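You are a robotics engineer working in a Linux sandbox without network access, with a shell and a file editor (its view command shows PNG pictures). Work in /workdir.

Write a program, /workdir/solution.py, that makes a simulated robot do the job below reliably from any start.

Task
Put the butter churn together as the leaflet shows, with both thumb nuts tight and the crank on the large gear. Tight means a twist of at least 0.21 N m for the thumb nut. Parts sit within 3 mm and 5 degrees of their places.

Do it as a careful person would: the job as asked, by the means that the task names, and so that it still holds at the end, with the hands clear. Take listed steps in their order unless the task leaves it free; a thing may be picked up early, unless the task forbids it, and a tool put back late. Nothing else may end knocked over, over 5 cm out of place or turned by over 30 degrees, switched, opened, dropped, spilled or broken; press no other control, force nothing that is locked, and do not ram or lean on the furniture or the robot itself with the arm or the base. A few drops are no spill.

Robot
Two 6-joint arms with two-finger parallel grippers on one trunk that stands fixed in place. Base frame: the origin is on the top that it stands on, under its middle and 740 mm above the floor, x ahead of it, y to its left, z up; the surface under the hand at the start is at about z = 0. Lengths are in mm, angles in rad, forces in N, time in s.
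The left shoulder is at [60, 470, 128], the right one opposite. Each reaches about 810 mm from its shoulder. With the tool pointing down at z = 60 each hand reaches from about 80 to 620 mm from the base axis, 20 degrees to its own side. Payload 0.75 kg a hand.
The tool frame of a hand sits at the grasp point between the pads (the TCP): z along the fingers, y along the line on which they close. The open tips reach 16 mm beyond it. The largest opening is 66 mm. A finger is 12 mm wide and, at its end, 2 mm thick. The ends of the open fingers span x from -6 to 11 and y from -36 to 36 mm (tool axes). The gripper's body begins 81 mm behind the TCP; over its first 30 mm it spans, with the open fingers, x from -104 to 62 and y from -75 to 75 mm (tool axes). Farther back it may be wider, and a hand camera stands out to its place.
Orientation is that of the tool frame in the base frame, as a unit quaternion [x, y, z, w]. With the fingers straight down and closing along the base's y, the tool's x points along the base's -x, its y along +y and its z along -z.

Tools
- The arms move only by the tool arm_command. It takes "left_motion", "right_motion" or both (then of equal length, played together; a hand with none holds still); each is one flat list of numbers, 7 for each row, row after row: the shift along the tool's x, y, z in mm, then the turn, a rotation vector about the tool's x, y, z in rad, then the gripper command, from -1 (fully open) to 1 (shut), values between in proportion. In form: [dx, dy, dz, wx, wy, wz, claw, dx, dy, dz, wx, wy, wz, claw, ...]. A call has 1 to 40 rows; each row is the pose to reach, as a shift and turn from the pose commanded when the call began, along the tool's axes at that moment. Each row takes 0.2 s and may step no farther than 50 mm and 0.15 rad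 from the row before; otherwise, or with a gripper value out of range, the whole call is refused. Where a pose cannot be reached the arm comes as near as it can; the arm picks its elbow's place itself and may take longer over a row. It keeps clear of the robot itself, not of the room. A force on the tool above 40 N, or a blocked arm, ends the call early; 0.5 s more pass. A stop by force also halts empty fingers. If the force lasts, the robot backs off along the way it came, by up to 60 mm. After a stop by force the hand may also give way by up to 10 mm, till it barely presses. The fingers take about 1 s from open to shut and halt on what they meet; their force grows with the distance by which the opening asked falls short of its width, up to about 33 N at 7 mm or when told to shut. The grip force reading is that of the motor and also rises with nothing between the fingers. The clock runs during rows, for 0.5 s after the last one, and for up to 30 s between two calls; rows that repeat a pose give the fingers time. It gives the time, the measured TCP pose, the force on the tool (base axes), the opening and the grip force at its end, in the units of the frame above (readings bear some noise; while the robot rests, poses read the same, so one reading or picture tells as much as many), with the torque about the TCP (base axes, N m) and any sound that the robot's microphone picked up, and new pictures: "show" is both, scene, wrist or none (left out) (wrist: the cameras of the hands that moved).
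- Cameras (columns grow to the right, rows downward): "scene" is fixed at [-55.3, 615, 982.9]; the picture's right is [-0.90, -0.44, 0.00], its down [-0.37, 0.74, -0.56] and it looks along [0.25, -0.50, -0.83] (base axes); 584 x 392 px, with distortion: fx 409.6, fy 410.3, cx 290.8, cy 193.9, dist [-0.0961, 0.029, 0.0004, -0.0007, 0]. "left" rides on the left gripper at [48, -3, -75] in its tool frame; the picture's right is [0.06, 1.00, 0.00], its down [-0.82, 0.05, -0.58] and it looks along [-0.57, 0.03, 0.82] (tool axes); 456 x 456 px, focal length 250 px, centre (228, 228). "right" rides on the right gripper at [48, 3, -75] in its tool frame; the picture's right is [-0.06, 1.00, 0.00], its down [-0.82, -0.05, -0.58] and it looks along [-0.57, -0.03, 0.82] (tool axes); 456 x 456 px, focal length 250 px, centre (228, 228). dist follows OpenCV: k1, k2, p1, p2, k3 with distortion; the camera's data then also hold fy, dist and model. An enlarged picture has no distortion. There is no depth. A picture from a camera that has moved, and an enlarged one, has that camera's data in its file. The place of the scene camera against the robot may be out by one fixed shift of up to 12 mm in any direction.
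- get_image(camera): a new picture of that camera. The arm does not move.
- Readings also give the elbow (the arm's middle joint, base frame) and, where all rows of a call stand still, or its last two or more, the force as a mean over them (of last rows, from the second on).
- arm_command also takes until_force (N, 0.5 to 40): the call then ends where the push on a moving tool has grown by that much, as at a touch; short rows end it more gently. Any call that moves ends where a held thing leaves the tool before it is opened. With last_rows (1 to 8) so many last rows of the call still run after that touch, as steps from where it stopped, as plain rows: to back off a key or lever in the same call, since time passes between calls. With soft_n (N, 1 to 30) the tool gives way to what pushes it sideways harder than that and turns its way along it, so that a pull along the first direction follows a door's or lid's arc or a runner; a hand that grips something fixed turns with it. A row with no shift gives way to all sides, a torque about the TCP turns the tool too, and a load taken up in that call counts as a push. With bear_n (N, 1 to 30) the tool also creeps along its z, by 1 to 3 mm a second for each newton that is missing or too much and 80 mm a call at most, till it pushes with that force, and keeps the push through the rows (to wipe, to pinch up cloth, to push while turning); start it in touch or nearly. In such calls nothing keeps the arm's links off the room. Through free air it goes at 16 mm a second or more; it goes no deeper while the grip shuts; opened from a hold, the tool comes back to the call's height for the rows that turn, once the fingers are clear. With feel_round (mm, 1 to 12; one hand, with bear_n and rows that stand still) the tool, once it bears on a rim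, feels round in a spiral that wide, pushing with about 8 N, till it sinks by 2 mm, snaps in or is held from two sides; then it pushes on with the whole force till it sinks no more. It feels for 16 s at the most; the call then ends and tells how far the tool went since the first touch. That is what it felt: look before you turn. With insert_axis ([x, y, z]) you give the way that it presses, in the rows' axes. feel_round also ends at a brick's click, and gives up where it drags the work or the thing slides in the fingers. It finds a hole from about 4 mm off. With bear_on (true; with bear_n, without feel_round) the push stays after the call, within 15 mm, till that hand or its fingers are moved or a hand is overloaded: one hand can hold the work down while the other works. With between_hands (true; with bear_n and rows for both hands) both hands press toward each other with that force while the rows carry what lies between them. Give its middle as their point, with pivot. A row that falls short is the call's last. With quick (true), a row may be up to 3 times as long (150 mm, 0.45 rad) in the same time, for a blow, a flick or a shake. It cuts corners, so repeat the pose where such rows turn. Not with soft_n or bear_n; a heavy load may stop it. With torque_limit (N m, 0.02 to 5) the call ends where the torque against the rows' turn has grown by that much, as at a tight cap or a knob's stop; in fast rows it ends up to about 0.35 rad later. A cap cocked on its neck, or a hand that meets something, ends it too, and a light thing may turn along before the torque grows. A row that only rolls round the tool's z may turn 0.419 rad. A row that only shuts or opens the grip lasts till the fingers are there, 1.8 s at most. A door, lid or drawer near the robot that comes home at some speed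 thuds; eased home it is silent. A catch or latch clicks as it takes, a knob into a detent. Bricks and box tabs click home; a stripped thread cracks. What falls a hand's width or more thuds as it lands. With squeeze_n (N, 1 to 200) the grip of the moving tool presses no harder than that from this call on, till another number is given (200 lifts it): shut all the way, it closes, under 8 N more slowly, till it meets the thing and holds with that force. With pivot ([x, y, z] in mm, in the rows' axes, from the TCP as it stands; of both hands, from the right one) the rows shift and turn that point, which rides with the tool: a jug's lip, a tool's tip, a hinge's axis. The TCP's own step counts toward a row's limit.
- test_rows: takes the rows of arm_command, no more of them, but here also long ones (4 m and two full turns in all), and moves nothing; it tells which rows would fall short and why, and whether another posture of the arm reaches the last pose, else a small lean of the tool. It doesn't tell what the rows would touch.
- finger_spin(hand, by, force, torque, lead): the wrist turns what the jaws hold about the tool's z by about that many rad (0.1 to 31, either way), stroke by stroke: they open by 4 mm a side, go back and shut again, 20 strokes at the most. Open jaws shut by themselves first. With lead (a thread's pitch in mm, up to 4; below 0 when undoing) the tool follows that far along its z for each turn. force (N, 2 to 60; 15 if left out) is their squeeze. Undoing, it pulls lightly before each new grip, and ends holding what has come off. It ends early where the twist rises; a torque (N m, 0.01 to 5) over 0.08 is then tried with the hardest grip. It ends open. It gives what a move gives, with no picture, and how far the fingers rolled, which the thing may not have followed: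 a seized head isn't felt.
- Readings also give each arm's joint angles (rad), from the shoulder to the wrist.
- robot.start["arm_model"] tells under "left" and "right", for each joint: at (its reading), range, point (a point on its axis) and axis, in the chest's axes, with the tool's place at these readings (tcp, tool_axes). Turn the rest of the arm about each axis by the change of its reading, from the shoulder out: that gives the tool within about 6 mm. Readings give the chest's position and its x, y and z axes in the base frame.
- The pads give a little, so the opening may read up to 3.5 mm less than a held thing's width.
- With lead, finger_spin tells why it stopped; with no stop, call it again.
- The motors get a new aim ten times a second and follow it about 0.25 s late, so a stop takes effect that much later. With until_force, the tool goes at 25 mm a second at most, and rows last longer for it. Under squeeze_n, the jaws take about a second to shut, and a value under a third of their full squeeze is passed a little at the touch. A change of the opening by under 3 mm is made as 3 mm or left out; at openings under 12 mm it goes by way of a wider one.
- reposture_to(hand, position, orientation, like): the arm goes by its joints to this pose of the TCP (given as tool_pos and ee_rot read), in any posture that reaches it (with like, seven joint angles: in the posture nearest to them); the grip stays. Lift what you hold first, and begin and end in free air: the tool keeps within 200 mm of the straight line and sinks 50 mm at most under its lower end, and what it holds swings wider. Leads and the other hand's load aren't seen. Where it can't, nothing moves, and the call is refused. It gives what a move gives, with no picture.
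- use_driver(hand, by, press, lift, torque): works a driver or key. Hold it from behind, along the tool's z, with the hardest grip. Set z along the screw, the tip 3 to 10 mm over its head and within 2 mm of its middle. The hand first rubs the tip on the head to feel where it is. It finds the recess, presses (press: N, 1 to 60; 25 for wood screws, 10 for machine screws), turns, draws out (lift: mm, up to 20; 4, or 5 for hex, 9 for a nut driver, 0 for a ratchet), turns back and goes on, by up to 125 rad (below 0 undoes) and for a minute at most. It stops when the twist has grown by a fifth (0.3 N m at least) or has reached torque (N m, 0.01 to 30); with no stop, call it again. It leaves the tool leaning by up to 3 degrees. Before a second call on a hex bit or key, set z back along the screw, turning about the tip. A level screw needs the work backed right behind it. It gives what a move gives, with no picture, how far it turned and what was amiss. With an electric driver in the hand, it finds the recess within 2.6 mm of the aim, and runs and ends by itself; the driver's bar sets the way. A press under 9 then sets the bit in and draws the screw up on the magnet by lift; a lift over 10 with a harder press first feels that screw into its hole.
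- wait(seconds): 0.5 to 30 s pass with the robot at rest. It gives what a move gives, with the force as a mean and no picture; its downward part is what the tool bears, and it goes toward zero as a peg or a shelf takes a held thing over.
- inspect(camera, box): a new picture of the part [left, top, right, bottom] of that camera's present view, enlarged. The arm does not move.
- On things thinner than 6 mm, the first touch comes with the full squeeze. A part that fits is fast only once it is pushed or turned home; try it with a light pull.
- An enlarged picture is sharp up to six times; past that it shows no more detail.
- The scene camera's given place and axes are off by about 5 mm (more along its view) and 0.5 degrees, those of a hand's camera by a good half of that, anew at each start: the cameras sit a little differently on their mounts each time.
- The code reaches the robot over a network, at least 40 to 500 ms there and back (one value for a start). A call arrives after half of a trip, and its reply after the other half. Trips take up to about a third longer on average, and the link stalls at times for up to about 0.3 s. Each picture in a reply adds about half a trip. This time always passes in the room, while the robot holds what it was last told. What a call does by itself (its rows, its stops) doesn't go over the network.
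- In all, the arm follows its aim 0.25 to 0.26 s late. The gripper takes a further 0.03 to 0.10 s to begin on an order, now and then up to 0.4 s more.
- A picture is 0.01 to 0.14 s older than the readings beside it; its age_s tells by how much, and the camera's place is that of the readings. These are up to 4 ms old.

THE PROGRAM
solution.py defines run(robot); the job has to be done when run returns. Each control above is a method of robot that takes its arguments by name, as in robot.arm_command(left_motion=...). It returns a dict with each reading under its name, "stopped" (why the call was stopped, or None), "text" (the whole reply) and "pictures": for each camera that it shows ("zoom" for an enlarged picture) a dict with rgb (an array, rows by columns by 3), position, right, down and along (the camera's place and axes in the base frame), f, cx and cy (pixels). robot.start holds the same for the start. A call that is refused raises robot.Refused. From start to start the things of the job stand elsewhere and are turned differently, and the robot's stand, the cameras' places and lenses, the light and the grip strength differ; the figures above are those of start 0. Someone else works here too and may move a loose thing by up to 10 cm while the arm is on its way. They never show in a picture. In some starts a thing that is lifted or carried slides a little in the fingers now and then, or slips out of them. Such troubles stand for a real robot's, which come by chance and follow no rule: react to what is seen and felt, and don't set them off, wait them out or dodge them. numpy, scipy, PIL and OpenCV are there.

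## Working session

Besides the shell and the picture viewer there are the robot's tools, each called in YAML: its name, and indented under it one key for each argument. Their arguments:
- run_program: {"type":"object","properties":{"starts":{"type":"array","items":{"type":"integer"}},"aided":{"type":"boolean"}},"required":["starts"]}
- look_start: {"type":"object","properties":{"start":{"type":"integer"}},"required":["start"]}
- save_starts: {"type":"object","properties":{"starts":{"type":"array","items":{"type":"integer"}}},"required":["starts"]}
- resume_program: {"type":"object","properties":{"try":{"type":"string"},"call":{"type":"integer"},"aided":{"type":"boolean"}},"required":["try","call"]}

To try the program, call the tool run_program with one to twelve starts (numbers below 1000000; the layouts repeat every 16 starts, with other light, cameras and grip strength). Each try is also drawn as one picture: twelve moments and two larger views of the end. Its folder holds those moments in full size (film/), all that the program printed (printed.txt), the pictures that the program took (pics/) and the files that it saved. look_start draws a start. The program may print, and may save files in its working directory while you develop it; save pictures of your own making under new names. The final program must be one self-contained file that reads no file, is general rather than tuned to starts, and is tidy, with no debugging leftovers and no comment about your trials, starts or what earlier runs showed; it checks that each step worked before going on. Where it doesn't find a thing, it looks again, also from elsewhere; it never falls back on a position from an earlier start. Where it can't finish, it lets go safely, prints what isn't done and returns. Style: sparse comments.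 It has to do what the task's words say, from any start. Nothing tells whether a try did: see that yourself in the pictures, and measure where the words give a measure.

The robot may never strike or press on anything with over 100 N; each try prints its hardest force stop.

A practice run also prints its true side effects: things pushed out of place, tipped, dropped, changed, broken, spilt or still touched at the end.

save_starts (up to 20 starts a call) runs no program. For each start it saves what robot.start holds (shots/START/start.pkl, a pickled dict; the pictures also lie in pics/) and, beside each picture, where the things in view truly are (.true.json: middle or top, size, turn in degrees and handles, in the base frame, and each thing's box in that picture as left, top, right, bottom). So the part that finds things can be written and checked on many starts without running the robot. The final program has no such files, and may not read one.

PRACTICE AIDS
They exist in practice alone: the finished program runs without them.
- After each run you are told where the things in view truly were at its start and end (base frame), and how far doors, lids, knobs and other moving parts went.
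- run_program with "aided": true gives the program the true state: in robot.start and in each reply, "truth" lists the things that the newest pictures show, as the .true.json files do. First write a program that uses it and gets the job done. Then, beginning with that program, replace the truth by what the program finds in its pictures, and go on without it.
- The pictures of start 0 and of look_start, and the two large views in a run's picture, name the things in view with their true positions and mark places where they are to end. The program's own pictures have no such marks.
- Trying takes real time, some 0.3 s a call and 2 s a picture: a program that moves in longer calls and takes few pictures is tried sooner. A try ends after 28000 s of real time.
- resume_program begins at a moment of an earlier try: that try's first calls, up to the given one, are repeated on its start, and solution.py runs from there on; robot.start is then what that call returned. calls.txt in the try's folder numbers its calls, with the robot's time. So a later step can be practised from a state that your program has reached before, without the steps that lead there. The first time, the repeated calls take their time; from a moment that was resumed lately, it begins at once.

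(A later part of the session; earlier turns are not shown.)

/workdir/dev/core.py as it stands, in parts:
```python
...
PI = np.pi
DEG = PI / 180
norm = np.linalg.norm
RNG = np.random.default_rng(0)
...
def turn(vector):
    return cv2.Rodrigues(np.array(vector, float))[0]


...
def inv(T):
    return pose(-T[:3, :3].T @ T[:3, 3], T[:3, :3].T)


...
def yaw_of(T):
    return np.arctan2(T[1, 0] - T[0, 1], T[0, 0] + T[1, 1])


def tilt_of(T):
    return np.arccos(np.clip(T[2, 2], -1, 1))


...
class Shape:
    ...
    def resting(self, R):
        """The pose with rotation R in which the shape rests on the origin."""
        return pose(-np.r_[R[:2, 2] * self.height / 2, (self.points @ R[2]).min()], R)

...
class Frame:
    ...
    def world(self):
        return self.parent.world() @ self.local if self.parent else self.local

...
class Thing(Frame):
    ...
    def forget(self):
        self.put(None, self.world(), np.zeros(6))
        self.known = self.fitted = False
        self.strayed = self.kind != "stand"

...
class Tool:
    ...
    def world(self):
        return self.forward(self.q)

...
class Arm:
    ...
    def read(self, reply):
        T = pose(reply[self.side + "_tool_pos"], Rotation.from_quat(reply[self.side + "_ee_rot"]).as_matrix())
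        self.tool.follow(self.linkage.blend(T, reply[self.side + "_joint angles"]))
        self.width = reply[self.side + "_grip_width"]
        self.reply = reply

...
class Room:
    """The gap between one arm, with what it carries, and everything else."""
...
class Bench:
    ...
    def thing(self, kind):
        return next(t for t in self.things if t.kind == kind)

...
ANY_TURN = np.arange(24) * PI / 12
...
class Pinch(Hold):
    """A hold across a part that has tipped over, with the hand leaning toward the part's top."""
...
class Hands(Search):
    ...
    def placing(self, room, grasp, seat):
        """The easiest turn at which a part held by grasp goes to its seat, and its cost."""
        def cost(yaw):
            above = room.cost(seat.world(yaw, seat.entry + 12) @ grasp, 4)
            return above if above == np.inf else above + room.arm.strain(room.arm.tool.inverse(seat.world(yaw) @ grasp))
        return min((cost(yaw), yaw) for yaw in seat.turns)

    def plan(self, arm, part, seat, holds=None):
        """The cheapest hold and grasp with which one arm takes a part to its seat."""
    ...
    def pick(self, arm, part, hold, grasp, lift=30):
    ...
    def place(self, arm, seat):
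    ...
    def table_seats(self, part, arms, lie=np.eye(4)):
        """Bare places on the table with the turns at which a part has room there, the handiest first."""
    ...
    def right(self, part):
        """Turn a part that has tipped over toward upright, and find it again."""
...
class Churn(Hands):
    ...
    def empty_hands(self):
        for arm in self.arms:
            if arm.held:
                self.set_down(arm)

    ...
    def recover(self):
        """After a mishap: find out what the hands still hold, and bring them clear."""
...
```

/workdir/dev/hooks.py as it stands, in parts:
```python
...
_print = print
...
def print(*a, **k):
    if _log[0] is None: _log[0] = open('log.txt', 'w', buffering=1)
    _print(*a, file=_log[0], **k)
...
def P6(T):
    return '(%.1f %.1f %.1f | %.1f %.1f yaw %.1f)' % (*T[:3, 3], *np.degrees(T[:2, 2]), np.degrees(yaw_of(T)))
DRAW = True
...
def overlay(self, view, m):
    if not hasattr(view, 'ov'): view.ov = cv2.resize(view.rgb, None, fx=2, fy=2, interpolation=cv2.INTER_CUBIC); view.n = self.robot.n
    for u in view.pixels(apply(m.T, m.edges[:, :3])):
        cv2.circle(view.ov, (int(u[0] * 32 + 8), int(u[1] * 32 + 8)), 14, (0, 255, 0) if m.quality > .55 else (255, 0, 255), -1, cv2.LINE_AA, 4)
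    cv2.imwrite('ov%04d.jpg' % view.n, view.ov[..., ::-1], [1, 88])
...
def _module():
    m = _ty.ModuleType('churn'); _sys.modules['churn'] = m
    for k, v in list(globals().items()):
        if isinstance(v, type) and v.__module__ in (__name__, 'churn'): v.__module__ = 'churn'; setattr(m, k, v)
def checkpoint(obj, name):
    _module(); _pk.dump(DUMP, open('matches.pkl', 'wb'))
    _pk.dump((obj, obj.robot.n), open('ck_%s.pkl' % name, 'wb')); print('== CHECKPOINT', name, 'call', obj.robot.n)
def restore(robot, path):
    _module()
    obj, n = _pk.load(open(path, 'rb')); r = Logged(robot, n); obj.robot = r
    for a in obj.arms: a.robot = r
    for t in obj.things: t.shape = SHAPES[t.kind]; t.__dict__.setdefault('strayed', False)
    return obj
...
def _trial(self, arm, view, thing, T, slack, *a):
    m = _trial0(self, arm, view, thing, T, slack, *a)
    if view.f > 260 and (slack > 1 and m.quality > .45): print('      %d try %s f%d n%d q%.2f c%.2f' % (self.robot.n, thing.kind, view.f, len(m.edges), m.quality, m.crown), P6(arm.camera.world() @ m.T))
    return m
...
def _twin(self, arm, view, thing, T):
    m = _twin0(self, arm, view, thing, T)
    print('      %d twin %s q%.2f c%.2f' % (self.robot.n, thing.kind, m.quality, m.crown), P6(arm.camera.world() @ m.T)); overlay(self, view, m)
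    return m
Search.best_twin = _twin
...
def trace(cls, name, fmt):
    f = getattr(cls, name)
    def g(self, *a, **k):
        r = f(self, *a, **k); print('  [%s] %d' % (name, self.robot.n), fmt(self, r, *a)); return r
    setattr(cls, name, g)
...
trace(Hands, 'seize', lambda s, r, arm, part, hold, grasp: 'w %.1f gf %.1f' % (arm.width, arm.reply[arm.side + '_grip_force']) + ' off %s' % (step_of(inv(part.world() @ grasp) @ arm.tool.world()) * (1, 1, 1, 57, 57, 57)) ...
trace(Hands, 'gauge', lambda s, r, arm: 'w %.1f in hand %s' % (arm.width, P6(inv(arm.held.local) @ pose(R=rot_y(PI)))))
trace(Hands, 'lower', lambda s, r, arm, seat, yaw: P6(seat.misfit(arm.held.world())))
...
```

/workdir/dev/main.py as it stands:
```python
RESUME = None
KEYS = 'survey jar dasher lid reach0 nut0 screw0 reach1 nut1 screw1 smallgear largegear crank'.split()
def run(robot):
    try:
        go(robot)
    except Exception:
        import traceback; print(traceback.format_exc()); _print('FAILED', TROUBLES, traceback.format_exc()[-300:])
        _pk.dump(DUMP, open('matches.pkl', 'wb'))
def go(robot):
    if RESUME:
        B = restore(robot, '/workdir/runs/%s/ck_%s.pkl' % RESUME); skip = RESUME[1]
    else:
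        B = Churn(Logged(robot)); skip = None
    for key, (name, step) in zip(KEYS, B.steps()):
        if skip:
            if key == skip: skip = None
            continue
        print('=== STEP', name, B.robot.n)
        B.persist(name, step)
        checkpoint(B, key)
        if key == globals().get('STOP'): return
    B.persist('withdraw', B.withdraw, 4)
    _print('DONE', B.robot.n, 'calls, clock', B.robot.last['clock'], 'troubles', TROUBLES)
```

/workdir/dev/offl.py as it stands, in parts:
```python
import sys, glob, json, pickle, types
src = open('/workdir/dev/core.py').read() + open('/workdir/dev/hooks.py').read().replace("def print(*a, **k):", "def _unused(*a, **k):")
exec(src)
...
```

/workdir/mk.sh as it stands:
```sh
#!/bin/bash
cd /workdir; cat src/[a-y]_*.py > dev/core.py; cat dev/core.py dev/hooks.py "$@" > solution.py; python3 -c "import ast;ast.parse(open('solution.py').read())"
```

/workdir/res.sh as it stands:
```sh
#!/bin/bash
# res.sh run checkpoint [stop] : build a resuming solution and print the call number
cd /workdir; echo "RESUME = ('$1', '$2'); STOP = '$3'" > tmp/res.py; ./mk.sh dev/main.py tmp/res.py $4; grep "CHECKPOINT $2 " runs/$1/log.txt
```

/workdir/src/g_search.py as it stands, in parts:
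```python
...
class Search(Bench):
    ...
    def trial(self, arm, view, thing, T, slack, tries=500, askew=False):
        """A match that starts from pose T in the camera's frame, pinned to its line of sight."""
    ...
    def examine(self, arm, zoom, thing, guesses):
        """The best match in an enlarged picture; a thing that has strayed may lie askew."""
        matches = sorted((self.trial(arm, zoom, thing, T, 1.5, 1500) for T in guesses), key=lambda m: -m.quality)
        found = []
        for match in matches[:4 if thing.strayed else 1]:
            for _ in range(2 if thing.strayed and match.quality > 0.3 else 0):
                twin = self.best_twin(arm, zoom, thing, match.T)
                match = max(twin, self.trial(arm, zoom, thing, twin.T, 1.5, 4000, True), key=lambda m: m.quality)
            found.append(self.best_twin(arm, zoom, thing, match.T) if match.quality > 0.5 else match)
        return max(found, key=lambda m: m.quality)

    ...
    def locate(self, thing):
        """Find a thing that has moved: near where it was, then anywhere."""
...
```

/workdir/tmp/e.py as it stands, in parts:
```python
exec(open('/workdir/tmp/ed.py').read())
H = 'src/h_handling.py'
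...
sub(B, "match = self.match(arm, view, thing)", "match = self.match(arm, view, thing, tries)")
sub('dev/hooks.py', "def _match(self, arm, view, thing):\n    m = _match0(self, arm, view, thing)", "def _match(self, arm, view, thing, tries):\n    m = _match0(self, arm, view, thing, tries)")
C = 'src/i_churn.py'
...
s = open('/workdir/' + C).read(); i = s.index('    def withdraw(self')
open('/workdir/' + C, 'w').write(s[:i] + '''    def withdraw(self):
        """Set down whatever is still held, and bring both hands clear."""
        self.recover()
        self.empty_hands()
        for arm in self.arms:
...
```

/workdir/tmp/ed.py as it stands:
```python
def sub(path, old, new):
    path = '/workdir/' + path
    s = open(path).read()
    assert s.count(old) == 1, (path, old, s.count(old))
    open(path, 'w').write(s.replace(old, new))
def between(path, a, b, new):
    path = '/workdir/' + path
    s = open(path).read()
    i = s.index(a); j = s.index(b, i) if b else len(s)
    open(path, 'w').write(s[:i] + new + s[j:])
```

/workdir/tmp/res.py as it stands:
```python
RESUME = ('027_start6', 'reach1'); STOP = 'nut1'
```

```bash
cd /workdir && python3 - <<'EOF'
exec(open('/workdir/tmp/ed.py').read())
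sub('src/g_search.py', '''                match = max(twin, self.trial(arm, zoom, thing, twin.T, 1.5, 4000, True), key=lambda m: m.quality)
''', '''                askew = self.trial(arm, zoom, thing, twin.T, 1.5, 4000, True)
                match = askew if askew.quality > min(twin.quality + 0.02, 0.8) + max(twin.quality - 0.75, 0) else twin
''')
sub('src/g_search.py', "askew if askew.quality > min(twin.quality + 0.02, 0.8) + max(twin.quality - 0.75, 0) else twin", "askew if twin.quality < min(askew.quality - 0.03, 0.85) else twin")
sub('dev/hooks.py', "    return '(%.1f %.1f %.1f | %.1f %.1f yaw %.1f)' % (*T[:3, 3], *np.degrees(T[:2, 2]), np.degrees(yaw_of(T)))",
"    if T[2, 2] < 0.8: return '(%.1f %.1f %.1f | TILT %.0f toward %.0f)' % (*T[:3, 3], tilt_of(T) / DEG, np.arctan2(T[1, 2], T[0, 2]) / DEG)\n    return '(%.1f %.1f %.1f | %.1f %.1f yaw %.1f)' % (*T[:3, 3], *np.degrees(T[:2, 2]), np.degrees(yaw_of(T)))")
sub('dev/hooks.py', "trace(Hands, 'gauge', lambda s, r, arm: 'w %.1f in hand %s' % (arm.width,", "trace(Hands, 'gauge', lambda s, r, arm: '%s w %.1f in hand %s' % (r, arm.width,")
sub('dev/hooks.py', "if view.f > 260 and (slack > 1 and m.quality > .45): print(", "if TRIES and view.f > 260 and (slack > 1 and m.quality > .45): print(")
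sub('dev/hooks.py', "    print('      %d twin %s q%.2f c%.2f' % (self.robot.n, thing.kind, m.quality, m.crown), P6(arm.camera.world() @ m.T)); overlay(self, view, m)\n", "    if TRIES: print('      %d twin %s q%.2f c%.2f' % (self.robot.n, thing.kind, m.quality, m.crown), P6(arm.camera.world() @ m.T))\n")
open('/workdir/dev/hooks.py', 'a').write('''TRIES = False
_examine0 = Search.examine
def _examine(self, arm, zoom, thing, guesses):
    m = _examine0(self, arm, zoom, thing, guesses); overlay(self, zoom, m)
    print('    %d examine %s f%d n%d q%.2f' % (self.robot.n, thing.kind, zoom.f, len(m.edges), m.quality), P6(arm.camera.world() @ m.T))
    if thing.strayed: _pk.dump((self, arm.side, zoom.rgb, zoom.f, zoom.centre, self.things.index(thing), guesses), open('ex%04d.pkl' % self.robot.n, 'wb')) if _module() is None else 0
    return m
Search.examine = _examine
''')
EOF
cat > dev/tip.py <<'EOF'
def tumble(B, part, turns=None):
    """Turn a part about 76 degrees farther over and let go."""
    hold = Pinch(part); hold.leans = -np.array([38, 32, 24]) * DEG
    if hold.tilt < 0.5: hold.turns = ANY_TURN if turns is None else turns
    _g = hold.grasps
    hold.grasps = lambda: ((-c, g) for c, g in _g())
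    cost, _, grasp, arm = min((B.plan(arm, part, None, [hold]) for arm in B.arms), key=lambda p: p[0])
    assert cost < np.inf
    B.pick(arm, part, hold, grasp); del hold.grasps
    room, grasp = B.room(arm), inv(part.local)
    hand = Room(arm, [t for t in B.things if t is not part], hold.opening)
    axis = np.cross((0, 0, 1), grasp[:3, 2])
    for extra in (56, 50, 44, 38, 32):
        lie = part.shape.resting(turn(axis * (PI - tilt_of(grasp) + extra * DEG) / norm(axis)))
        for seat in islice(B.table_seats(part, [arm], lie), 3, 30):
            seat.turns = [yaw for yaw in seat.turns if hand.cost(seat.world(yaw) @ grasp) < 3.5]
            if seat.turns and B.placing(room, grasp, seat)[0] < 5:
                seat.turns = [y for y in seat.turns if room.cost(seat.world(y, 24) @ grasp, 4) < 4]; seat.turns = [seat.turns[RNG.integers(len(seat.turns))]]
                B.place(arm, seat); part.forget(); B.locate(part)
                _print('tumbled', part.kind, P6(part.world()), B.robot.n)
                return
def run(robot):
    B = restore(robot, '/workdir/runs/%s/ck_%s.pkl' % RESUME)
    for name, times, turns in TIPS:
        part = B.nuts[0] if name == 'nut' else getattr(B, name)
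        try:
            for _ in range(times): tumble(B, part, turns)
            checkpoint(B, 'tipped%s%d' % (name, times))
            for _ in range(3):
                if tilt_of(part.world()) > 35 * DEG:
                    B.right(part); _print('   righted', P6(part.world()), B.robot.n)
        except (Trouble, Halt, AssertionError) as t:
            _print('  TROUBLE', name, t, B.robot.n); B.recover(); B.empty_hands()
            if not part.known: B.things.remove(part)
EOF
echo "TIPS = [('nut', 1, None), ('small', 1, None), ('crank', 1, [PI/2, -PI/2])]" > tmp/tips.py; cat dev/tip.py tmp/tips.py > tmp/tip2.py; ./res.sh 027_start8 survey x tmp/tip2.py
```

```text
== CHECKPOINT survey call 49
```

```bash
cd /workdir && ls && wc -l src/*.py && cat tmp/tips.py dev/tip.py tmp/tip2.py res.sh mk.sh
```

```text
dev
ev.sh
mk.sh
pics
res.sh
runs
shots
show.sh
solution.py
src
start0
tmp
  341 src/a_geometry.py
  199 src/b_belief.py
  201 src/c_vision.py
  136 src/d_arm.py
   98 src/e_room.py
  105 src/f_bench.py
  219 src/g_search.py
  332 src/h_handling.py
  264 src/i_churn.py
   17 src/z_run.py
 1912 total
TIPS = [('nut', 1, None), ('small', 1, None), ('crank', 1, [PI/2, -PI/2])]
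def tumble(B, part, turns=None):
    """Turn a part about 76 degrees farther over and let go."""
    hold = Pinch(part); hold.leans = -np.array([38, 32, 24]) * DEG
    if hold.tilt < 0.5: hold.turns = ANY_TURN if turns is None else turns
    _g = hold.grasps
    hold.grasps = lambda: ((-c, g) for c, g in _g())
    cost, _, grasp, arm = min((B.plan(arm, part, None, [hold]) for arm in B.arms), key=lambda p: p[0])
    assert cost < np.inf
    B.pick(arm, part, hold, grasp); del hold.grasps
    room, grasp = B.room(arm), inv(part.local)
    hand = Room(arm, [t for t in B.things if t is not part], hold.opening)
    axis = np.cross((0, 0, 1), grasp[:3, 2])
    for extra in (56, 50, 44, 38, 32):
        lie = part.shape.resting(turn(axis * (PI - tilt_of(grasp) + extra * DEG) / norm(axis)))
        for seat in islice(B.table_seats(part, [arm], lie), 3, 30):
            seat.turns = [yaw for yaw in seat.turns if hand.cost(seat.world(yaw) @ grasp) < 3.5]
            if seat.turns and B.placing(room, grasp, seat)[0] < 5:
                seat.turns = [y for y in seat.turns if room.cost(seat.world(y, 24) @ grasp, 4) < 4]; seat.turns = [seat.turns[RNG.integers(len(seat.turns))]]
                B.place(arm, seat); part.forget(); B.locate(part)
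                _print('tumbled', part.kind, P6(part.world()), B.robot.n)
                return
def run(robot):
    B = restore(robot, '/workdir/runs/%s/ck_%s.pkl' % RESUME)
    for name, times, turns in TIPS:
        part = B.nuts[0] if name == 'nut' else getattr(B, name)
        try:
            for _ in range(times): tumble(B, part, turns)
            checkpoint(B, 'tipped%s%d' % (name, times))
            for _ in range(3):
                if tilt_of(part.world()) > 35 * DEG:
                    B.right(part); _print('   righted', P6(part.world()), B.robot.n)
        except (Trouble, Halt, AssertionError) as t:
            _print('  TROUBLE', name, t, B.robot.n); B.recover(); B.empty_hands()
            if not part.known: B.things.remove(part)
def tumble(B, part, turns=None):
    """Turn a part about 76 degrees farther over and let go."""
    hold = Pinch(part); hold.leans = -np.array([38, 32, 24]) * DEG
    if hold.tilt < 0.5: hold.turns = ANY_TURN if turns is None else turns
    _g = hold.grasps
    hold.grasps = lambda: ((-c, g) for c, g in _g())
    cost, _, grasp, arm = min((B.plan(arm, part, None, [hold]) for arm in B.arms), key=lambda p: p[0])
    assert cost < np.inf
    B.pick(arm, part, hold, grasp); del hold.grasps
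    room, grasp = B.room(arm), inv(part.local)
    hand = Room(arm, [t for t in B.things if t is not part], hold.opening)
    axis = np.cross((0, 0, 1), grasp[:3, 2])
    for extra in (56, 50, 44, 38, 32):
        lie = part.shape.resting(turn(axis * (PI - tilt_of(grasp) + extra * DEG) / norm(axis)))
        for seat in islice(B.table_seats(part, [arm], lie), 3, 30):
            seat.turns = [yaw for yaw in seat.turns if hand.cost(seat.world(yaw) @ grasp) < 3.5]
            if seat.turns and B.placing(room, grasp, seat)[0] < 5:
                seat.turns = [y for y in seat.turns if room.cost(seat.world(y, 24) @ grasp, 4) < 4]; seat.turns = [seat.turns[RNG.integers(len(seat.turns))]]
                B.place(arm, seat); part.forget(); B.locate(part)
                _print('tumbled', part.kind, P6(part.world()), B.robot.n)
                return
def run(robot):
    B = restore(robot, '/workdir/runs/%s/ck_%s.pkl' % RESUME)
    for name, times, turns in TIPS:
        part = B.nuts[0] if name == 'nut' else getattr(B, name)
        try:
            for _ in range(times): tumble(B, part, turns)
            checkpoint(B, 'tipped%s%d' % (name, times))
            for _ in range(3):
                if tilt_of(part.world()) > 35 * DEG:
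                    B.right(part); _print('   righted', P6(part.world()), B.robot.n)
        except (Trouble, Halt, AssertionError) as t:
            _print('  TROUBLE', name, t, B.robot.n); B.recover(); B.empty_hands()
            if not part.known: B.things.remove(part)
TIPS = [('nut', 1, None), ('small', 1, None), ('crank', 1, [PI/2, -PI/2])]
#!/bin/bash
# res.sh run checkpoint [stop] : build a resuming solution and print the call number
cd /workdir; echo "RESUME = ('$1', '$2'); STOP = '$3'" > tmp/res.py; ./mk.sh dev/main.py tmp/res.py $4; grep "CHECKPOINT $2 " runs/$1/log.txt
#!/bin/bash
cd /workdir; cat src/[a-y]_*.py > dev/core.py; cat dev/core.py dev/hooks.py "$@" > solution.py; python3 -c "import ast;ast.parse(open('solution.py').read())"
```

```bash
cd /workdir && cat src/a_geometry.py src/b_belief.py
```

```text
"""Assemble the butter churn: jar, dasher, lid, thumb nuts, small gear, large gear, crank.

Lengths are in mm and angles in rad. Poses are 4x4 matrices; twists are (shift, turn).
"""
from copy import copy
from functools import partial
from itertools import islice, product, takewhile

import cv2
import numpy as np
from scipy.spatial import ConvexHull
from scipy.spatial.transform import Rotation

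PI = np.pi
DEG = PI / 180
norm = np.linalg.norm
RNG = np.random.default_rng(0)


class Trouble(Exception):
    """A step did not work out, but may be tried again."""


class Halt(Exception):
    """The job cannot be finished."""


# ---------------------------------------------------------------- geometry

def turn(vector):
    return cv2.Rodrigues(np.array(vector, float))[0]


def turn_of(R):
    return Rotation.from_matrix(R).as_rotvec()


def rot_y(a):
    c, s = np.cos(a), np.sin(a)
    return np.array([[c, 0, s], [0, 1, 0], [-s, 0, c]])


def rot_z(a):
    c, s = np.cos(a), np.sin(a)
    return np.array([[c, -s, 0], [s, c, 0], [0, 0, 1]])


def pose(p=(0, 0, 0), R=None):
    T = np.eye(4)
    T[:3, 3] = p
    if R is not None:
        T[:3, :3] = R
    return T


def flat(x, y, z, yaw=0.0):
    return pose((x, y, z), rot_z(yaw))


def inv(T):
    return pose(-T[:3, :3].T @ T[:3, 3], T[:3, :3].T)


def apply(T, points):
    return np.asarray(points, float) @ T[:3, :3].T + T[:3, 3]


def raised(T, dz):
    return pose((0, 0, dz)) @ T


def step(twist):
    return pose(twist[:3], turn(twist[3:]))


def step_of(T):
    return np.r_[T[:3, 3], turn_of(T[:3, :3])]


def adjoint(T):
    R = T[:3, :3]
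    return np.block([[R, np.cross(T[:3, 3], R.T).T], [np.zeros((3, 3)), R]])


def yaw_of(T):
    return np.arctan2(T[1, 0] - T[0, 1], T[0, 0] + T[1, 1])


def tilt_of(T):
    return np.arccos(np.clip(T[2, 2], -1, 1))


def wrap(a, period=2 * PI):
    return (a + period / 2) % period - period / 2


def pointing(yaw, lean=0.0):
    """Fingers down with the camera looking toward yaw; lean swings the tips that way."""
    return rot_z(yaw) @ rot_y(PI - lean)


def spread(shift, height, tilt, yaw):
    """Standard deviations of a pose, the angles given in degrees."""
    return np.array([shift, shift, height, tilt * DEG, tilt * DEG, yaw * DEG])


# ---------------------------------------------------------------- shapes

def line(a, b):
    """Rows of (point, tangent), about one for each mm."""
    a, b = np.array(a, float), np.array(b, float)
    n = max(1, round(norm(b - a)))
    t = (np.arange(n)[:, None] + 0.5) / n
    return np.hstack([a + t * (b - a), np.tile((b - a) / norm(b - a), (n, 1))])


def arc(x, y, z, r, start=0.0, end=2 * PI):
    n = round(r * (end - start))
    a = start + (end - start) * (np.arange(n) + 0.5) / n
    return np.c_[x + r * np.cos(a), y + r * np.sin(a), z + 0 * a, -np.sin(a), np.cos(a), 0 * a]


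def outline(corners, z):
    return np.vstack([line((*corners[i - 1], z), (*corners[i], z)) for i in range(len(corners))])


def uprights(corners, low, high):
    return np.vstack([line((*c, low), (*c, high)) for c in corners])


def rect(hx, hy, x=0.0):
    return [(x - hx, -hy), (x + hx, -hy), (x + hx, hy), (x - hx, hy)]


def polygon(r, n=16, x=0.0, y=0.0):
    return [(x + r * np.cos(a), y + r * np.sin(a)) for a in np.arange(n) * 2 * PI / n]


def prism(corners, low, high):
    return np.array([(*c, z) for c in corners for z in (low, high)], float)


def rod(r, low, high, x=0.0, y=0.0):
    return prism(polygon(r, 16, x, y), low, high)


def planes(vertices):
    return np.unique(ConvexHull(vertices).equations.round(5), axis=0)


def blocked(points, eye, solids, margin):
    """Which points are hidden from eye by convex solids, each grown by margin."""
    hidden = np.zeros(len(points), bool)
    for solid in solids:
        near = points @ solid[:, :3].T + solid[:, 3] - margin
        rate = solid[:, :3] @ eye + solid[:, 3] - margin - near
        t = -near / np.where(abs(rate) < 1e-9, 1e-9, rate)
        hidden |= np.where(rate < 0, t, 0).max(1).clip(0) < np.where(rate >= 0, t, 1).min(1).clip(None, 1)
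    return hidden


class Shape:
    """Sharp edges, upright round rods (r, low, high, x, y), convex solids and spots by colour.

    under holds the edges that show only from low down; lies the (tilt, spin) at which it rests when it has tipped over.
    """

    def __init__(self, edges, rods=(), solids=(), spots=None, period=2 * PI, contrast=6.0, bulk=None,
                 lookalikes=1, error=0.15, under=(), lies=()):
        self.edges, self.rods, self.under = np.vstack(edges), rods, list(under)
        self.period, self.contrast, self.error = period, contrast, error
        self.twins = np.arange(lookalikes) * period / lookalikes
        self.spots = {colour: np.array(points, float) for colour, points in (spots or {}).items()}
        self.solids = [planes(s) for s in solids]
        self.bulk = bulk or list(solids)
        walls = [uprights(polygon(r, max(6, int(r / 2)), x, y), low, high)[::11, :3] for r, low, high, x, y in rods]
        self.points = np.vstack([self.edges[::4, :3], *self.bulk, *walls])
        self.height = self.points[:, 2].max()
        self.radius = norm(self.points[:, :2], axis=1).max()
        self.girth = abs(self.points[:, 1]).max()
        self.lies = [np.eye(4)] + [self.resting(rot_y(tilt * DEG) @ rot_z(spin * DEG)) for tilt, spin in lies]

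    def resting(self, R):
        """The pose with rotation R in which the shape rests on the origin."""
        return pose(-np.r_[R[:2, 2] * self.height / 2, (self.points @ R[2]).min()], R)

    def contours(self, eye):
        found = [self.edges] + (self.under if eye[2] < 0.5 * np.hypot(eye[0], eye[1]) else [])
        for r, low, high, x, y in self.rods:
            away = np.hypot(eye[0] - x, eye[1] - y)
            if away > 1.2 * r:
                angles = np.arctan2(eye[1] - y, eye[0] - x) + np.arccos(r / away) * np.array([1, -1])
                found.append(uprights([(x + r * np.cos(a), y + r * np.sin(a)) for a in angles], low, high))
        return np.vstack(found)


POST_X, SHOULDER_Z, STUD_Z = 85.1, 135.5, 164.0
BASE_Z, RECESS_Z, JAR_FLOOR, JAR_TOP = 23.0, 16.0, 6.0, 120.0
SPIGOT, LID_TOP, PIN_Y, PIN_TOP = 5.0, 17.0, 40.5, 35.0
TRAY_FLOOR, TRAY_HALF = 4.0, 124.8
DASHER_TOP, HUB_TOP, CRANK_HOLE = 145.0, 22.0, -25.5
SMALL_TEETH, LARGE_TEETH = 10, 22


def disc_spots(r, z, n=8):
    return [(*c, z) for c in polygon(r, n)]


def teeth(count, root, tip, top):
    """Edges, edges underneath and solids of a gear's teeth; one tooth lies along y."""
    flank = np.array([(root, -1.45), (tip - 2.6, -1.35), (tip, -0.4), (tip, 0.4), (tip - 2.6, 1.35), (root, 1.45)])
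    edges, under, solids = [], [], []
    for a in PI / 2 + np.arange(count) * 2 * PI / count:
        c = flank @ rot_z(a)[:2, :2].T
        edges += [line((*c[i], top), (*c[i + 1], top)) for i in (0, 1, 3, 4)]
        under += [line((*c[i], 0), (*c[i + 1], 0)) for i in (0, 1, 3, 4)]
        edges.append(uprights(c[2:4], 1, top - 1))
        solids.append(prism(c, 0, top))
    return edges, under, solids


def stand_shape():
    base, sides = rect(110, 68), (-POST_X, POST_X)
    return Shape(
        [outline(base, BASE_Z), outline(base, 0)[::2], uprights(base, 0, BASE_Z), arc(0, 0, BASE_Z, 53.4)]
        + [arc(x, 0, SHOULDER_Z, 7.5) for x in sides],
        [r for x in sides for r in ((7.5, BASE_Z + 12, SHOULDER_Z, x, 0), (4, SHOULDER_Z + 2, STUD_Z - 2, x, 0))],
        [prism(base, 0, BASE_Z)] + [s for x in sides for s in (rod(7.5, 0, SHOULDER_Z, x), rod(4, 0, STUD_Z, x))],
        {"brown": [(x, y, BASE_Z) for x in (-100, -65, 65, 100) for y in (-58, -30, 30, 58)]}, PI)


def tray_shape():
    h, c = TRAY_HALF, TRAY_HALF - 18
    edges = [line(*(np.array([(-c, h, 9.5), (c, h, 9.5)]) @ rot_z(k * PI / 2))) for k in range(4)]
    spots = [(x, y, TRAY_FLOOR) for x in np.linspace(-110, 110, 6) for y in np.linspace(-110, 110, 6)]
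    rim = [outline(rect(r, r), 11)[::3, :3] for r in (h - 1, h - 4)]
    return Shape(edges, spots={"tray": spots}, period=PI / 2, bulk=rim, error=4.0)


def jar_shape():
    return Shape([arc(0, 0, JAR_TOP, 52), arc(0, 0, JAR_TOP, 48), arc(0, 0, 0.3, 51)],
                 [(52, 5, JAR_TOP - 2, 0, 0)], spots={"any": disc_spots(40, JAR_TOP)}, period=0, contrast=2.5,
                 bulk=[rod(52.5, 0, JAR_TOP)], error=0.4)


def dasher_shape():
    end, blades = rect(3.75, 3.75), (rect(43.5, 2.4), rect(2.4, 43.5))
    edges, under = [outline(end, DASHER_TOP), uprights(end, 126, DASHER_TOP - 1), arc(0, 0, 124.5, 5.9)], []
    for k in range(4):
        for y in (-2.4, 2.4):
            ends = np.array([(9, y, 58.6), (37, y, 58.6), (43.3, y, 8), (43.3, y, 52)]) @ rot_z(k * PI / 2)
            edges += [line(*ends[:2]), line(*ends[2:])[::2]]
            under += [line(*ends[:2] * (1, 1, 0)), line(*ends[2:])[1::2]]
    return Shape(edges, [(5.9, 64, 123, 0, 0)],
                 [prism(end, 0, DASHER_TOP), rod(5.9, 0, 124.5)] + [prism(b, 0, 58.6) for b in blades],
                 {"wood": disc_spots(18, 58.6, 4) + disc_spots(32, 58.6, 4) + disc_spots(5.95, 80, 6)}, PI / 2,
                 under=under, lies=[(107, 45)])


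def lid_shape():
    ears, joint = rect(102, 18), np.arcsin(18 / 56)
    edges = [arc(0, 0, LID_TOP, 6.4), arc(0, PIN_Y, PIN_TOP - 0.3, 3.7), uprights(ears, SPIGOT, LID_TOP)]
    for s in (-1, 1):
        edges.append(arc(s * POST_X, 0, LID_TOP, 5))
        for z, every in ((LID_TOP, 1), (SPIGOT, 2)):
            rim = [arc(0, 0, z, 56, s * PI / 2 - PI / 2 + joint, s * PI / 2 + PI / 2 - joint),
                   line((s * 102, -18, z), (s * 102, 18, z))]
            rim += [line((s * 54, y, z), (s * 102, y, z)) for y in (-18, 18)]
            edges += [e[::every] for e in rim]
    return Shape(edges, [(4, LID_TOP + 1, PIN_TOP - 2, 0, PIN_Y)],
                 [rod(56, SPIGOT, LID_TOP), prism(ears, SPIGOT, LID_TOP), rod(4, SPIGOT, PIN_TOP, 0, PIN_Y),
                  rod(46, 0, SPIGOT)],
                 {"wood": disc_spots(25, LID_TOP) + disc_spots(49, LID_TOP, 10)
                  + [(x, y, LID_TOP) for x in (-96, -70, 70, 96) for y in (-12, 12)]}, lookalikes=2)


def nut_shape():
    rim = polygon(14, 12)
    under = [outline(rim, 3.5)[1::2], arc(0, 0, 0, 7), arc(0, 0, 0, 4.2), uprights(rim, 4, 14.5)[::2]]
    return Shape([outline(rim, 15), outline(rim, 3.5)[::2], arc(0, 0, 15, 4.2)], [(13.8, 4, 14, 0, 0)],
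                 [prism(rim, 3.5, 15), rod(7, 0, 3.5)], {"yellow": disc_spots(7, 15) + disc_spots(11.5, 15)}, PI / 6,
                 under=under, lies=[(90, 7.5), (180, 0)])


def small_gear_shape():
    edges, under, solids = teeth(SMALL_TEETH, 9.6, 15, 9.2)
    hole = outline(rect(4.45, 4.45), 19)
    return Shape(edges + [hole, hole, arc(0, 0, 18.5, 8.7)], [(8.8, 11, 18, 0, 0)],
                 solids + [rod(8.7, 0, 18.5), rod(9.4, 0, 9.2)], {"yellow": disc_spots(7.3, 19) + disc_spots(10, 9.3)}, PI,
                 bulk=[rod(15, 0, 9.2), rod(8.8, 0, 19)], lookalikes=SMALL_TEETH // 2,
                 under=under + 2 * [outline(rect(4.45, 4.45), 0)], lies=[(90, 0), (122, 0), (180, 0)])


def large_gear_shape():
    edges, under, solids = teeth(LARGE_TEETH, 25, 30, 9.2)
    end = rect(5.15, 5.15)
    square = [outline(end, 35.6), uprights(end, HUB_TOP + 1, 35)]
    return Shape(edges + 2 * square + [outline(end, HUB_TOP), arc(0, 0, HUB_TOP - 0.3, 9.4), arc(0, 0, 9.3, 9.5)],
                 [(9.5, 11, HUB_TOP - 1, 0, 0)],
                 solids + [rod(24.5, 0, 9.2), rod(9.4, 0, HUB_TOP - 0.3), prism(end, 0, 35.6)],
                 {"red": disc_spots(15, 9.3) + disc_spots(24, 9.3, 12)}, PI,
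                 bulk=[rod(30, 0, 9.2), rod(9.5, 0, HUB_TOP), prism(end, 0, 36)], lookalikes=LARGE_TEETH // 2,
                 under=under + 2 * [arc(0, 0, 0, 4.5)], lies=[(90, 0), (132, 0)])


def crank_shape():
    bar, hole = rect(36.5, 11), rect(6.25, 6.25, CRANK_HOLE)
    return Shape([outline(bar, 11), outline(bar, 0)[::2], uprights(bar, 0, 11),
                  outline(hole, 11), arc(25.6, 0, 42.3, 8.4)[::2]],
                 [(9, 13, 40, 25.6, 0)], [prism(bar, 0, 11), rod(8.3, 0, 42.3, 25.6), rod(9, 0, 40, 25.6)],
                 {"wood": [(x, y, 44) for x, y in polygon(4.5, 6, 25.6)],
                  "dark": [(x, y, 11) for x in (-34, -15, -5, 5) for y in (-7, 7)]},
                 under=[outline(bar, 0)[1::2], outline(hole, 0)], lies=[(92, 90), (92, -90), (92, 0), (149, 180)])


SHAPES = {"stand": stand_shape(), "tray": tray_shape(), "jar": jar_shape(), "dasher": dasher_shape(),
          "lid": lid_shape(), "nut": nut_shape(), "small gear": small_gear_shape(),
          "large gear": large_gear_shape(), "crank": crank_shape()}

# One finger, with y measured outward from its pad.
FINGER = np.array([(x, y, 16) for x in (-2.4, 7.4) for y in (0, 1.6)]
                  + [(x, y, -62) for x in (-29, 24) for y in (7, 36)], float)
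KNUCKLE = prism([(-30, 3.3), (36, 3.3), (36, 60), (-30, 60)], -81, -54)
FINGER_EDGES = [((6.2, -0.1, 16), (-1.3, -0.1, 16)), ((-2.45, 0.2, 13), (-16.23, 4.05, -25)),
                ((9.2, 2.7, 13), (12.73, 10.9, -5))]
PALM = [prism(rect(83, 75, -21), -190, -81), prism(rect(24, 26, 50), -105, -68)]


def both_fingers(points, opening):
    return [(np.array(points, float) + (0, opening / 2, 0)) * (1, s, 1) for s in (1, -1)]


def finger_shape(opening):
    edges = [line(*ends) for edge in FINGER_EDGES for ends in both_fingers(edge, opening)]
    return Shape(edges)


def hand_solids(opening, stroke=0.0):
    """The fingers, with the space they sweep in closing by stroke, then the knuckles and the palm."""
    swept = np.vstack([FINGER, FINGER - (0, stroke / 2, 0)])
    return both_fingers(swept, opening) + both_fingers(KNUCKLE * (1, 0.72, 1), opening) + PALM


# ---------------------------------------------------------------- what is known, and how well

class Belief:
    """One Kalman filter over the arms' errors, the camera mounts and the things' poses."""

    def __init__(self):
        self.cov = np.zeros((0, 0))
        self.members = []

    def add(self, member, size):
        n = len(self.cov)
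        self.cov = np.pad(self.cov, (0, size))
        self.members.append(member)
        return slice(n, n + size)

    def reset(self, slot, sigma):
        self.cov[slot, :] = self.cov[:, slot] = 0
        self.cov[slot, slot] = np.diag(np.square(sigma))

    def relative(self, eye, frame):
        """The pose of frame seen from eye, and how that changes with the state."""
        T = frame.world()
        return inv(eye.world()) @ T, adjoint(inv(T)) @ (frame.jacobian() - eye.jacobian())

    def update(self, eye, frame, seen, information):
        total = np.zeros(len(self.cov))
        for _ in range(5):
            T, J = self.relative(eye, frame)
            gain = self.cov @ J.T @ np.linalg.solve(np.eye(6) + information @ J @ self.cov @ J.T, information)
            change = gain @ (step_of(inv(T) @ seen) + J @ total) - total
            total += change
            for member in self.members:
                member.shift(change[member.slot])
            if abs(change).max() < 0.01:
                break
        cov = self.cov - gain @ J @ self.cov
        self.cov = (cov + cov.T) / 2


class Frame:
    """A pose that rides on a parent frame, or stands in the base frame."""

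    def __init__(self, belief, parent=None, local=np.eye(4), sigma=np.zeros(6)):
        self.belief, self.slot = belief, belief.add(self, 6)
        self.put(parent, local, sigma)

    def put(self, parent, local, sigma):
        self.parent, self.local = parent, local.copy()
        self.belief.reset(self.slot, sigma)

    def loosen(self, sigma, about=np.eye(4)):
        """Add doubt, given in the axes of a pose within this frame."""
        root = adjoint(about) * sigma
        self.belief.cov[self.slot, self.slot] += root @ root.T

    def shift(self, change):
        self.local = self.local @ step(change)

    def world(self):
        return self.parent.world() @ self.local if self.parent else self.local

    def jacobian(self):
        J = self.parent.jacobian() if self.parent else np.zeros((6, len(self.belief.cov)))
        J[:, self.slot] += adjoint(self.world())
        return J


class Thing(Frame):
    def __init__(self, belief, kind):
        super().__init__(belief)
        self.kind, self.shape = kind, SHAPES[kind]
        self.known = self.fitted = self.strayed = False

    def points(self):
        return apply(self.world(), self.shape.points)

    def forget(self):
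        self.put(None, self.world(), np.zeros(6))
        self.known = self.fitted = False
        self.strayed = self.kind != "stand"

    def spin(self, angle):
        """Turn the frame about its own z, and give that turn."""
        T, cov = flat(0, 0, 0, angle), self.belief.cov
        self.local = self.local @ T
        cov[self.slot, :] = adjoint(inv(T)) @ cov[self.slot, :]
        cov[:, self.slot] = cov[:, self.slot] @ adjoint(inv(T)).T
        return T


class Linkage:
    """An arm's kinematics. Joints are mirrored on the left, so that both arms read alike."""

    def __init__(self, start, side):
        model = start["arm_model"][side]
        self.signs = np.array([-1, 1, 1, -1, 1, -1]) if side == "left" else np.ones(6)
        shoulder, elbow, wrist = (np.array(model["point"][i], float) for i in (1, 3, 5))
        self.shoulder = shoulder + np.round(start["chest position"])
        self.upper, self.fore = norm(elbow - shoulder), norm(wrist - elbow)
        self.hand = norm(model["tcp"] - wrist)
        upper, fore = elbow - shoulder, wrist - elbow
        self.crook = model["at"][3] - np.arctan2(np.cross(upper, fore) @ model["axis"][3], upper @ fore)
        self.limits = np.sort(self.joints(np.array(model["range"]).T).T, axis=1)

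    def joints(self, readings):
        return np.asarray(readings, float)[..., [0, 1, 3, 4, 5, 6]] * self.signs

    def chain(self, q):
        """The tool's pose, and a point on each joint's axis with its direction."""
        waist = rot_z(q[0])
        fore = waist @ rot_y(q[1] + q[2])
        roll = fore @ rot_z(q[3])
        R = roll @ rot_y(q[4]) @ rot_z(q[5])
        elbow = self.shoulder + self.upper * (waist @ rot_y(q[1] + self.crook))[:, 2]
        wrist = elbow + self.fore * fore[:, 2]
        points = np.array([self.shoulder, self.shoulder, elbow, wrist, wrist, wrist])
        axes = np.array([waist[:, 2], waist[:, 1], waist[:, 1], fore[:, 2], roll[:, 1], R[:, 2]])
        return pose(wrist + self.hand * R[:, 2], R), points, axes

    def forward(self, q):
        return self.chain(q)[0]

    def stretch(self, T):
        """How much farther the wrist could go from the shoulder."""
        return self.upper + self.fore - norm(T[:3, 3] - self.hand * T[:3, 2] - self.shoulder)

    def inverse(self, T):
        w = T[:3, 3] - self.hand * T[:3, 2] - self.shoulder
        bend = np.arccos(np.clip((w @ w - self.upper ** 2 - self.fore ** 2) / (2 * self.upper * self.fore), -1, 1))
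        pitch = (np.arctan2(np.hypot(w[0], w[1]), w[2])
                 - np.arctan2(self.fore * np.sin(bend), self.upper + self.fore * np.cos(bend)))
        waist = np.arctan2(w[1], w[0])
        M = (rot_z(waist) @ rot_y(pitch + bend)).T @ T[:3, :3]
        return np.array([waist, pitch - self.crook, bend + self.crook, np.arctan2(M[1, 2], M[0, 2]),
                         np.arccos(np.clip(M[2, 2], -1, 1)), np.arctan2(M[2, 1], -M[2, 0])])

    def blend(self, T, readings):
        """The joints from a pose and from joint readings, both of which come rounded."""
        q = self.inverse(T)
        _, points, axes = self.chain(q)
        J = np.vstack([np.cross(axes, T[:3, 3] - points).T / 65, axes.T])
        return q + np.linalg.solve(J.T @ J + np.eye(6), (self.joints(readings) - q).clip(-0.01, 0.01))


class Tool:
    """The true tool frame: the readings, corrected by joint offsets, sag, a shift and passing slack."""

    SLACK = np.r_[[0.45] * 3, [0.1 * DEG] * 3]
    JITTER = np.r_[[0.08] * 3, [0.04 * DEG] * 3]

    def __init__(self, belief, linkage):
        self.belief, self.linkage, self.slot = belief, linkage, belief.add(self, 18)
        self.errors = np.zeros(18)
        self.q = None
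        belief.reset(self.slot, np.r_[np.array([1.5, 1.5, 2, 2.5, 2.5, 2.5, 0.3, 0.3, 0.3]) * DEG, 4, 4, 4, self.SLACK])

    def follow(self, q):
        if self.q is not None:
            slack, cov = slice(self.slot.stop - 6, self.slot.stop), self.belief.cov
            keep = np.exp(-norm(q - self.q) / 0.6)
            self.errors[12:] *= keep
            cov[slack, :] *= keep
            cov[:, slack] *= keep
            cov[slack, slack] += np.diag(self.SLACK ** 2 * (1 - keep ** 2) + self.JITTER ** 2)
        self.q = q

    def shift(self, change):
        self.errors += change

    def offsets(self, q):
        """The matrix that takes the first nine errors to joint offsets at q."""
        _, points, axes = self.linkage.chain(q)
        lever = np.cross(points[5] + 100 * axes[5] - points, (0, 0, -1 / 400))
        return np.c_[np.eye(6), np.diag((lever * axes).sum(1))[:, [1, 2, 4]]]

    def bent(self, q):
        return q + self.offsets(q) @ self.errors[:9]

    def forward(self, q):
        """Where the tool truly stands when the joints read q."""
        return pose(self.errors[9:12]) @ self.linkage.forward(self.bent(q)) @ step(self.errors[12:])

    def inverse(self, T):
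        q = bent = self.linkage.inverse(pose(-self.errors[9:12]) @ T @ inv(step(self.errors[12:])))
        for _ in range(2):
            q = bent - self.offsets(q) @ self.errors[:9]
        return q

    def world(self):
        return self.forward(self.q)

    def jacobian(self):
        _, points, axes = self.linkage.chain(self.bent(self.q))
        twists = np.vstack([np.cross(points + self.errors[9:12], axes).T, axes.T])
        J = np.zeros((6, len(self.belief.cov)))
        J[:, self.slot] = np.c_[twists @ self.offsets(self.q), np.eye(6)[:, :3], adjoint(self.world())]
        return J
```

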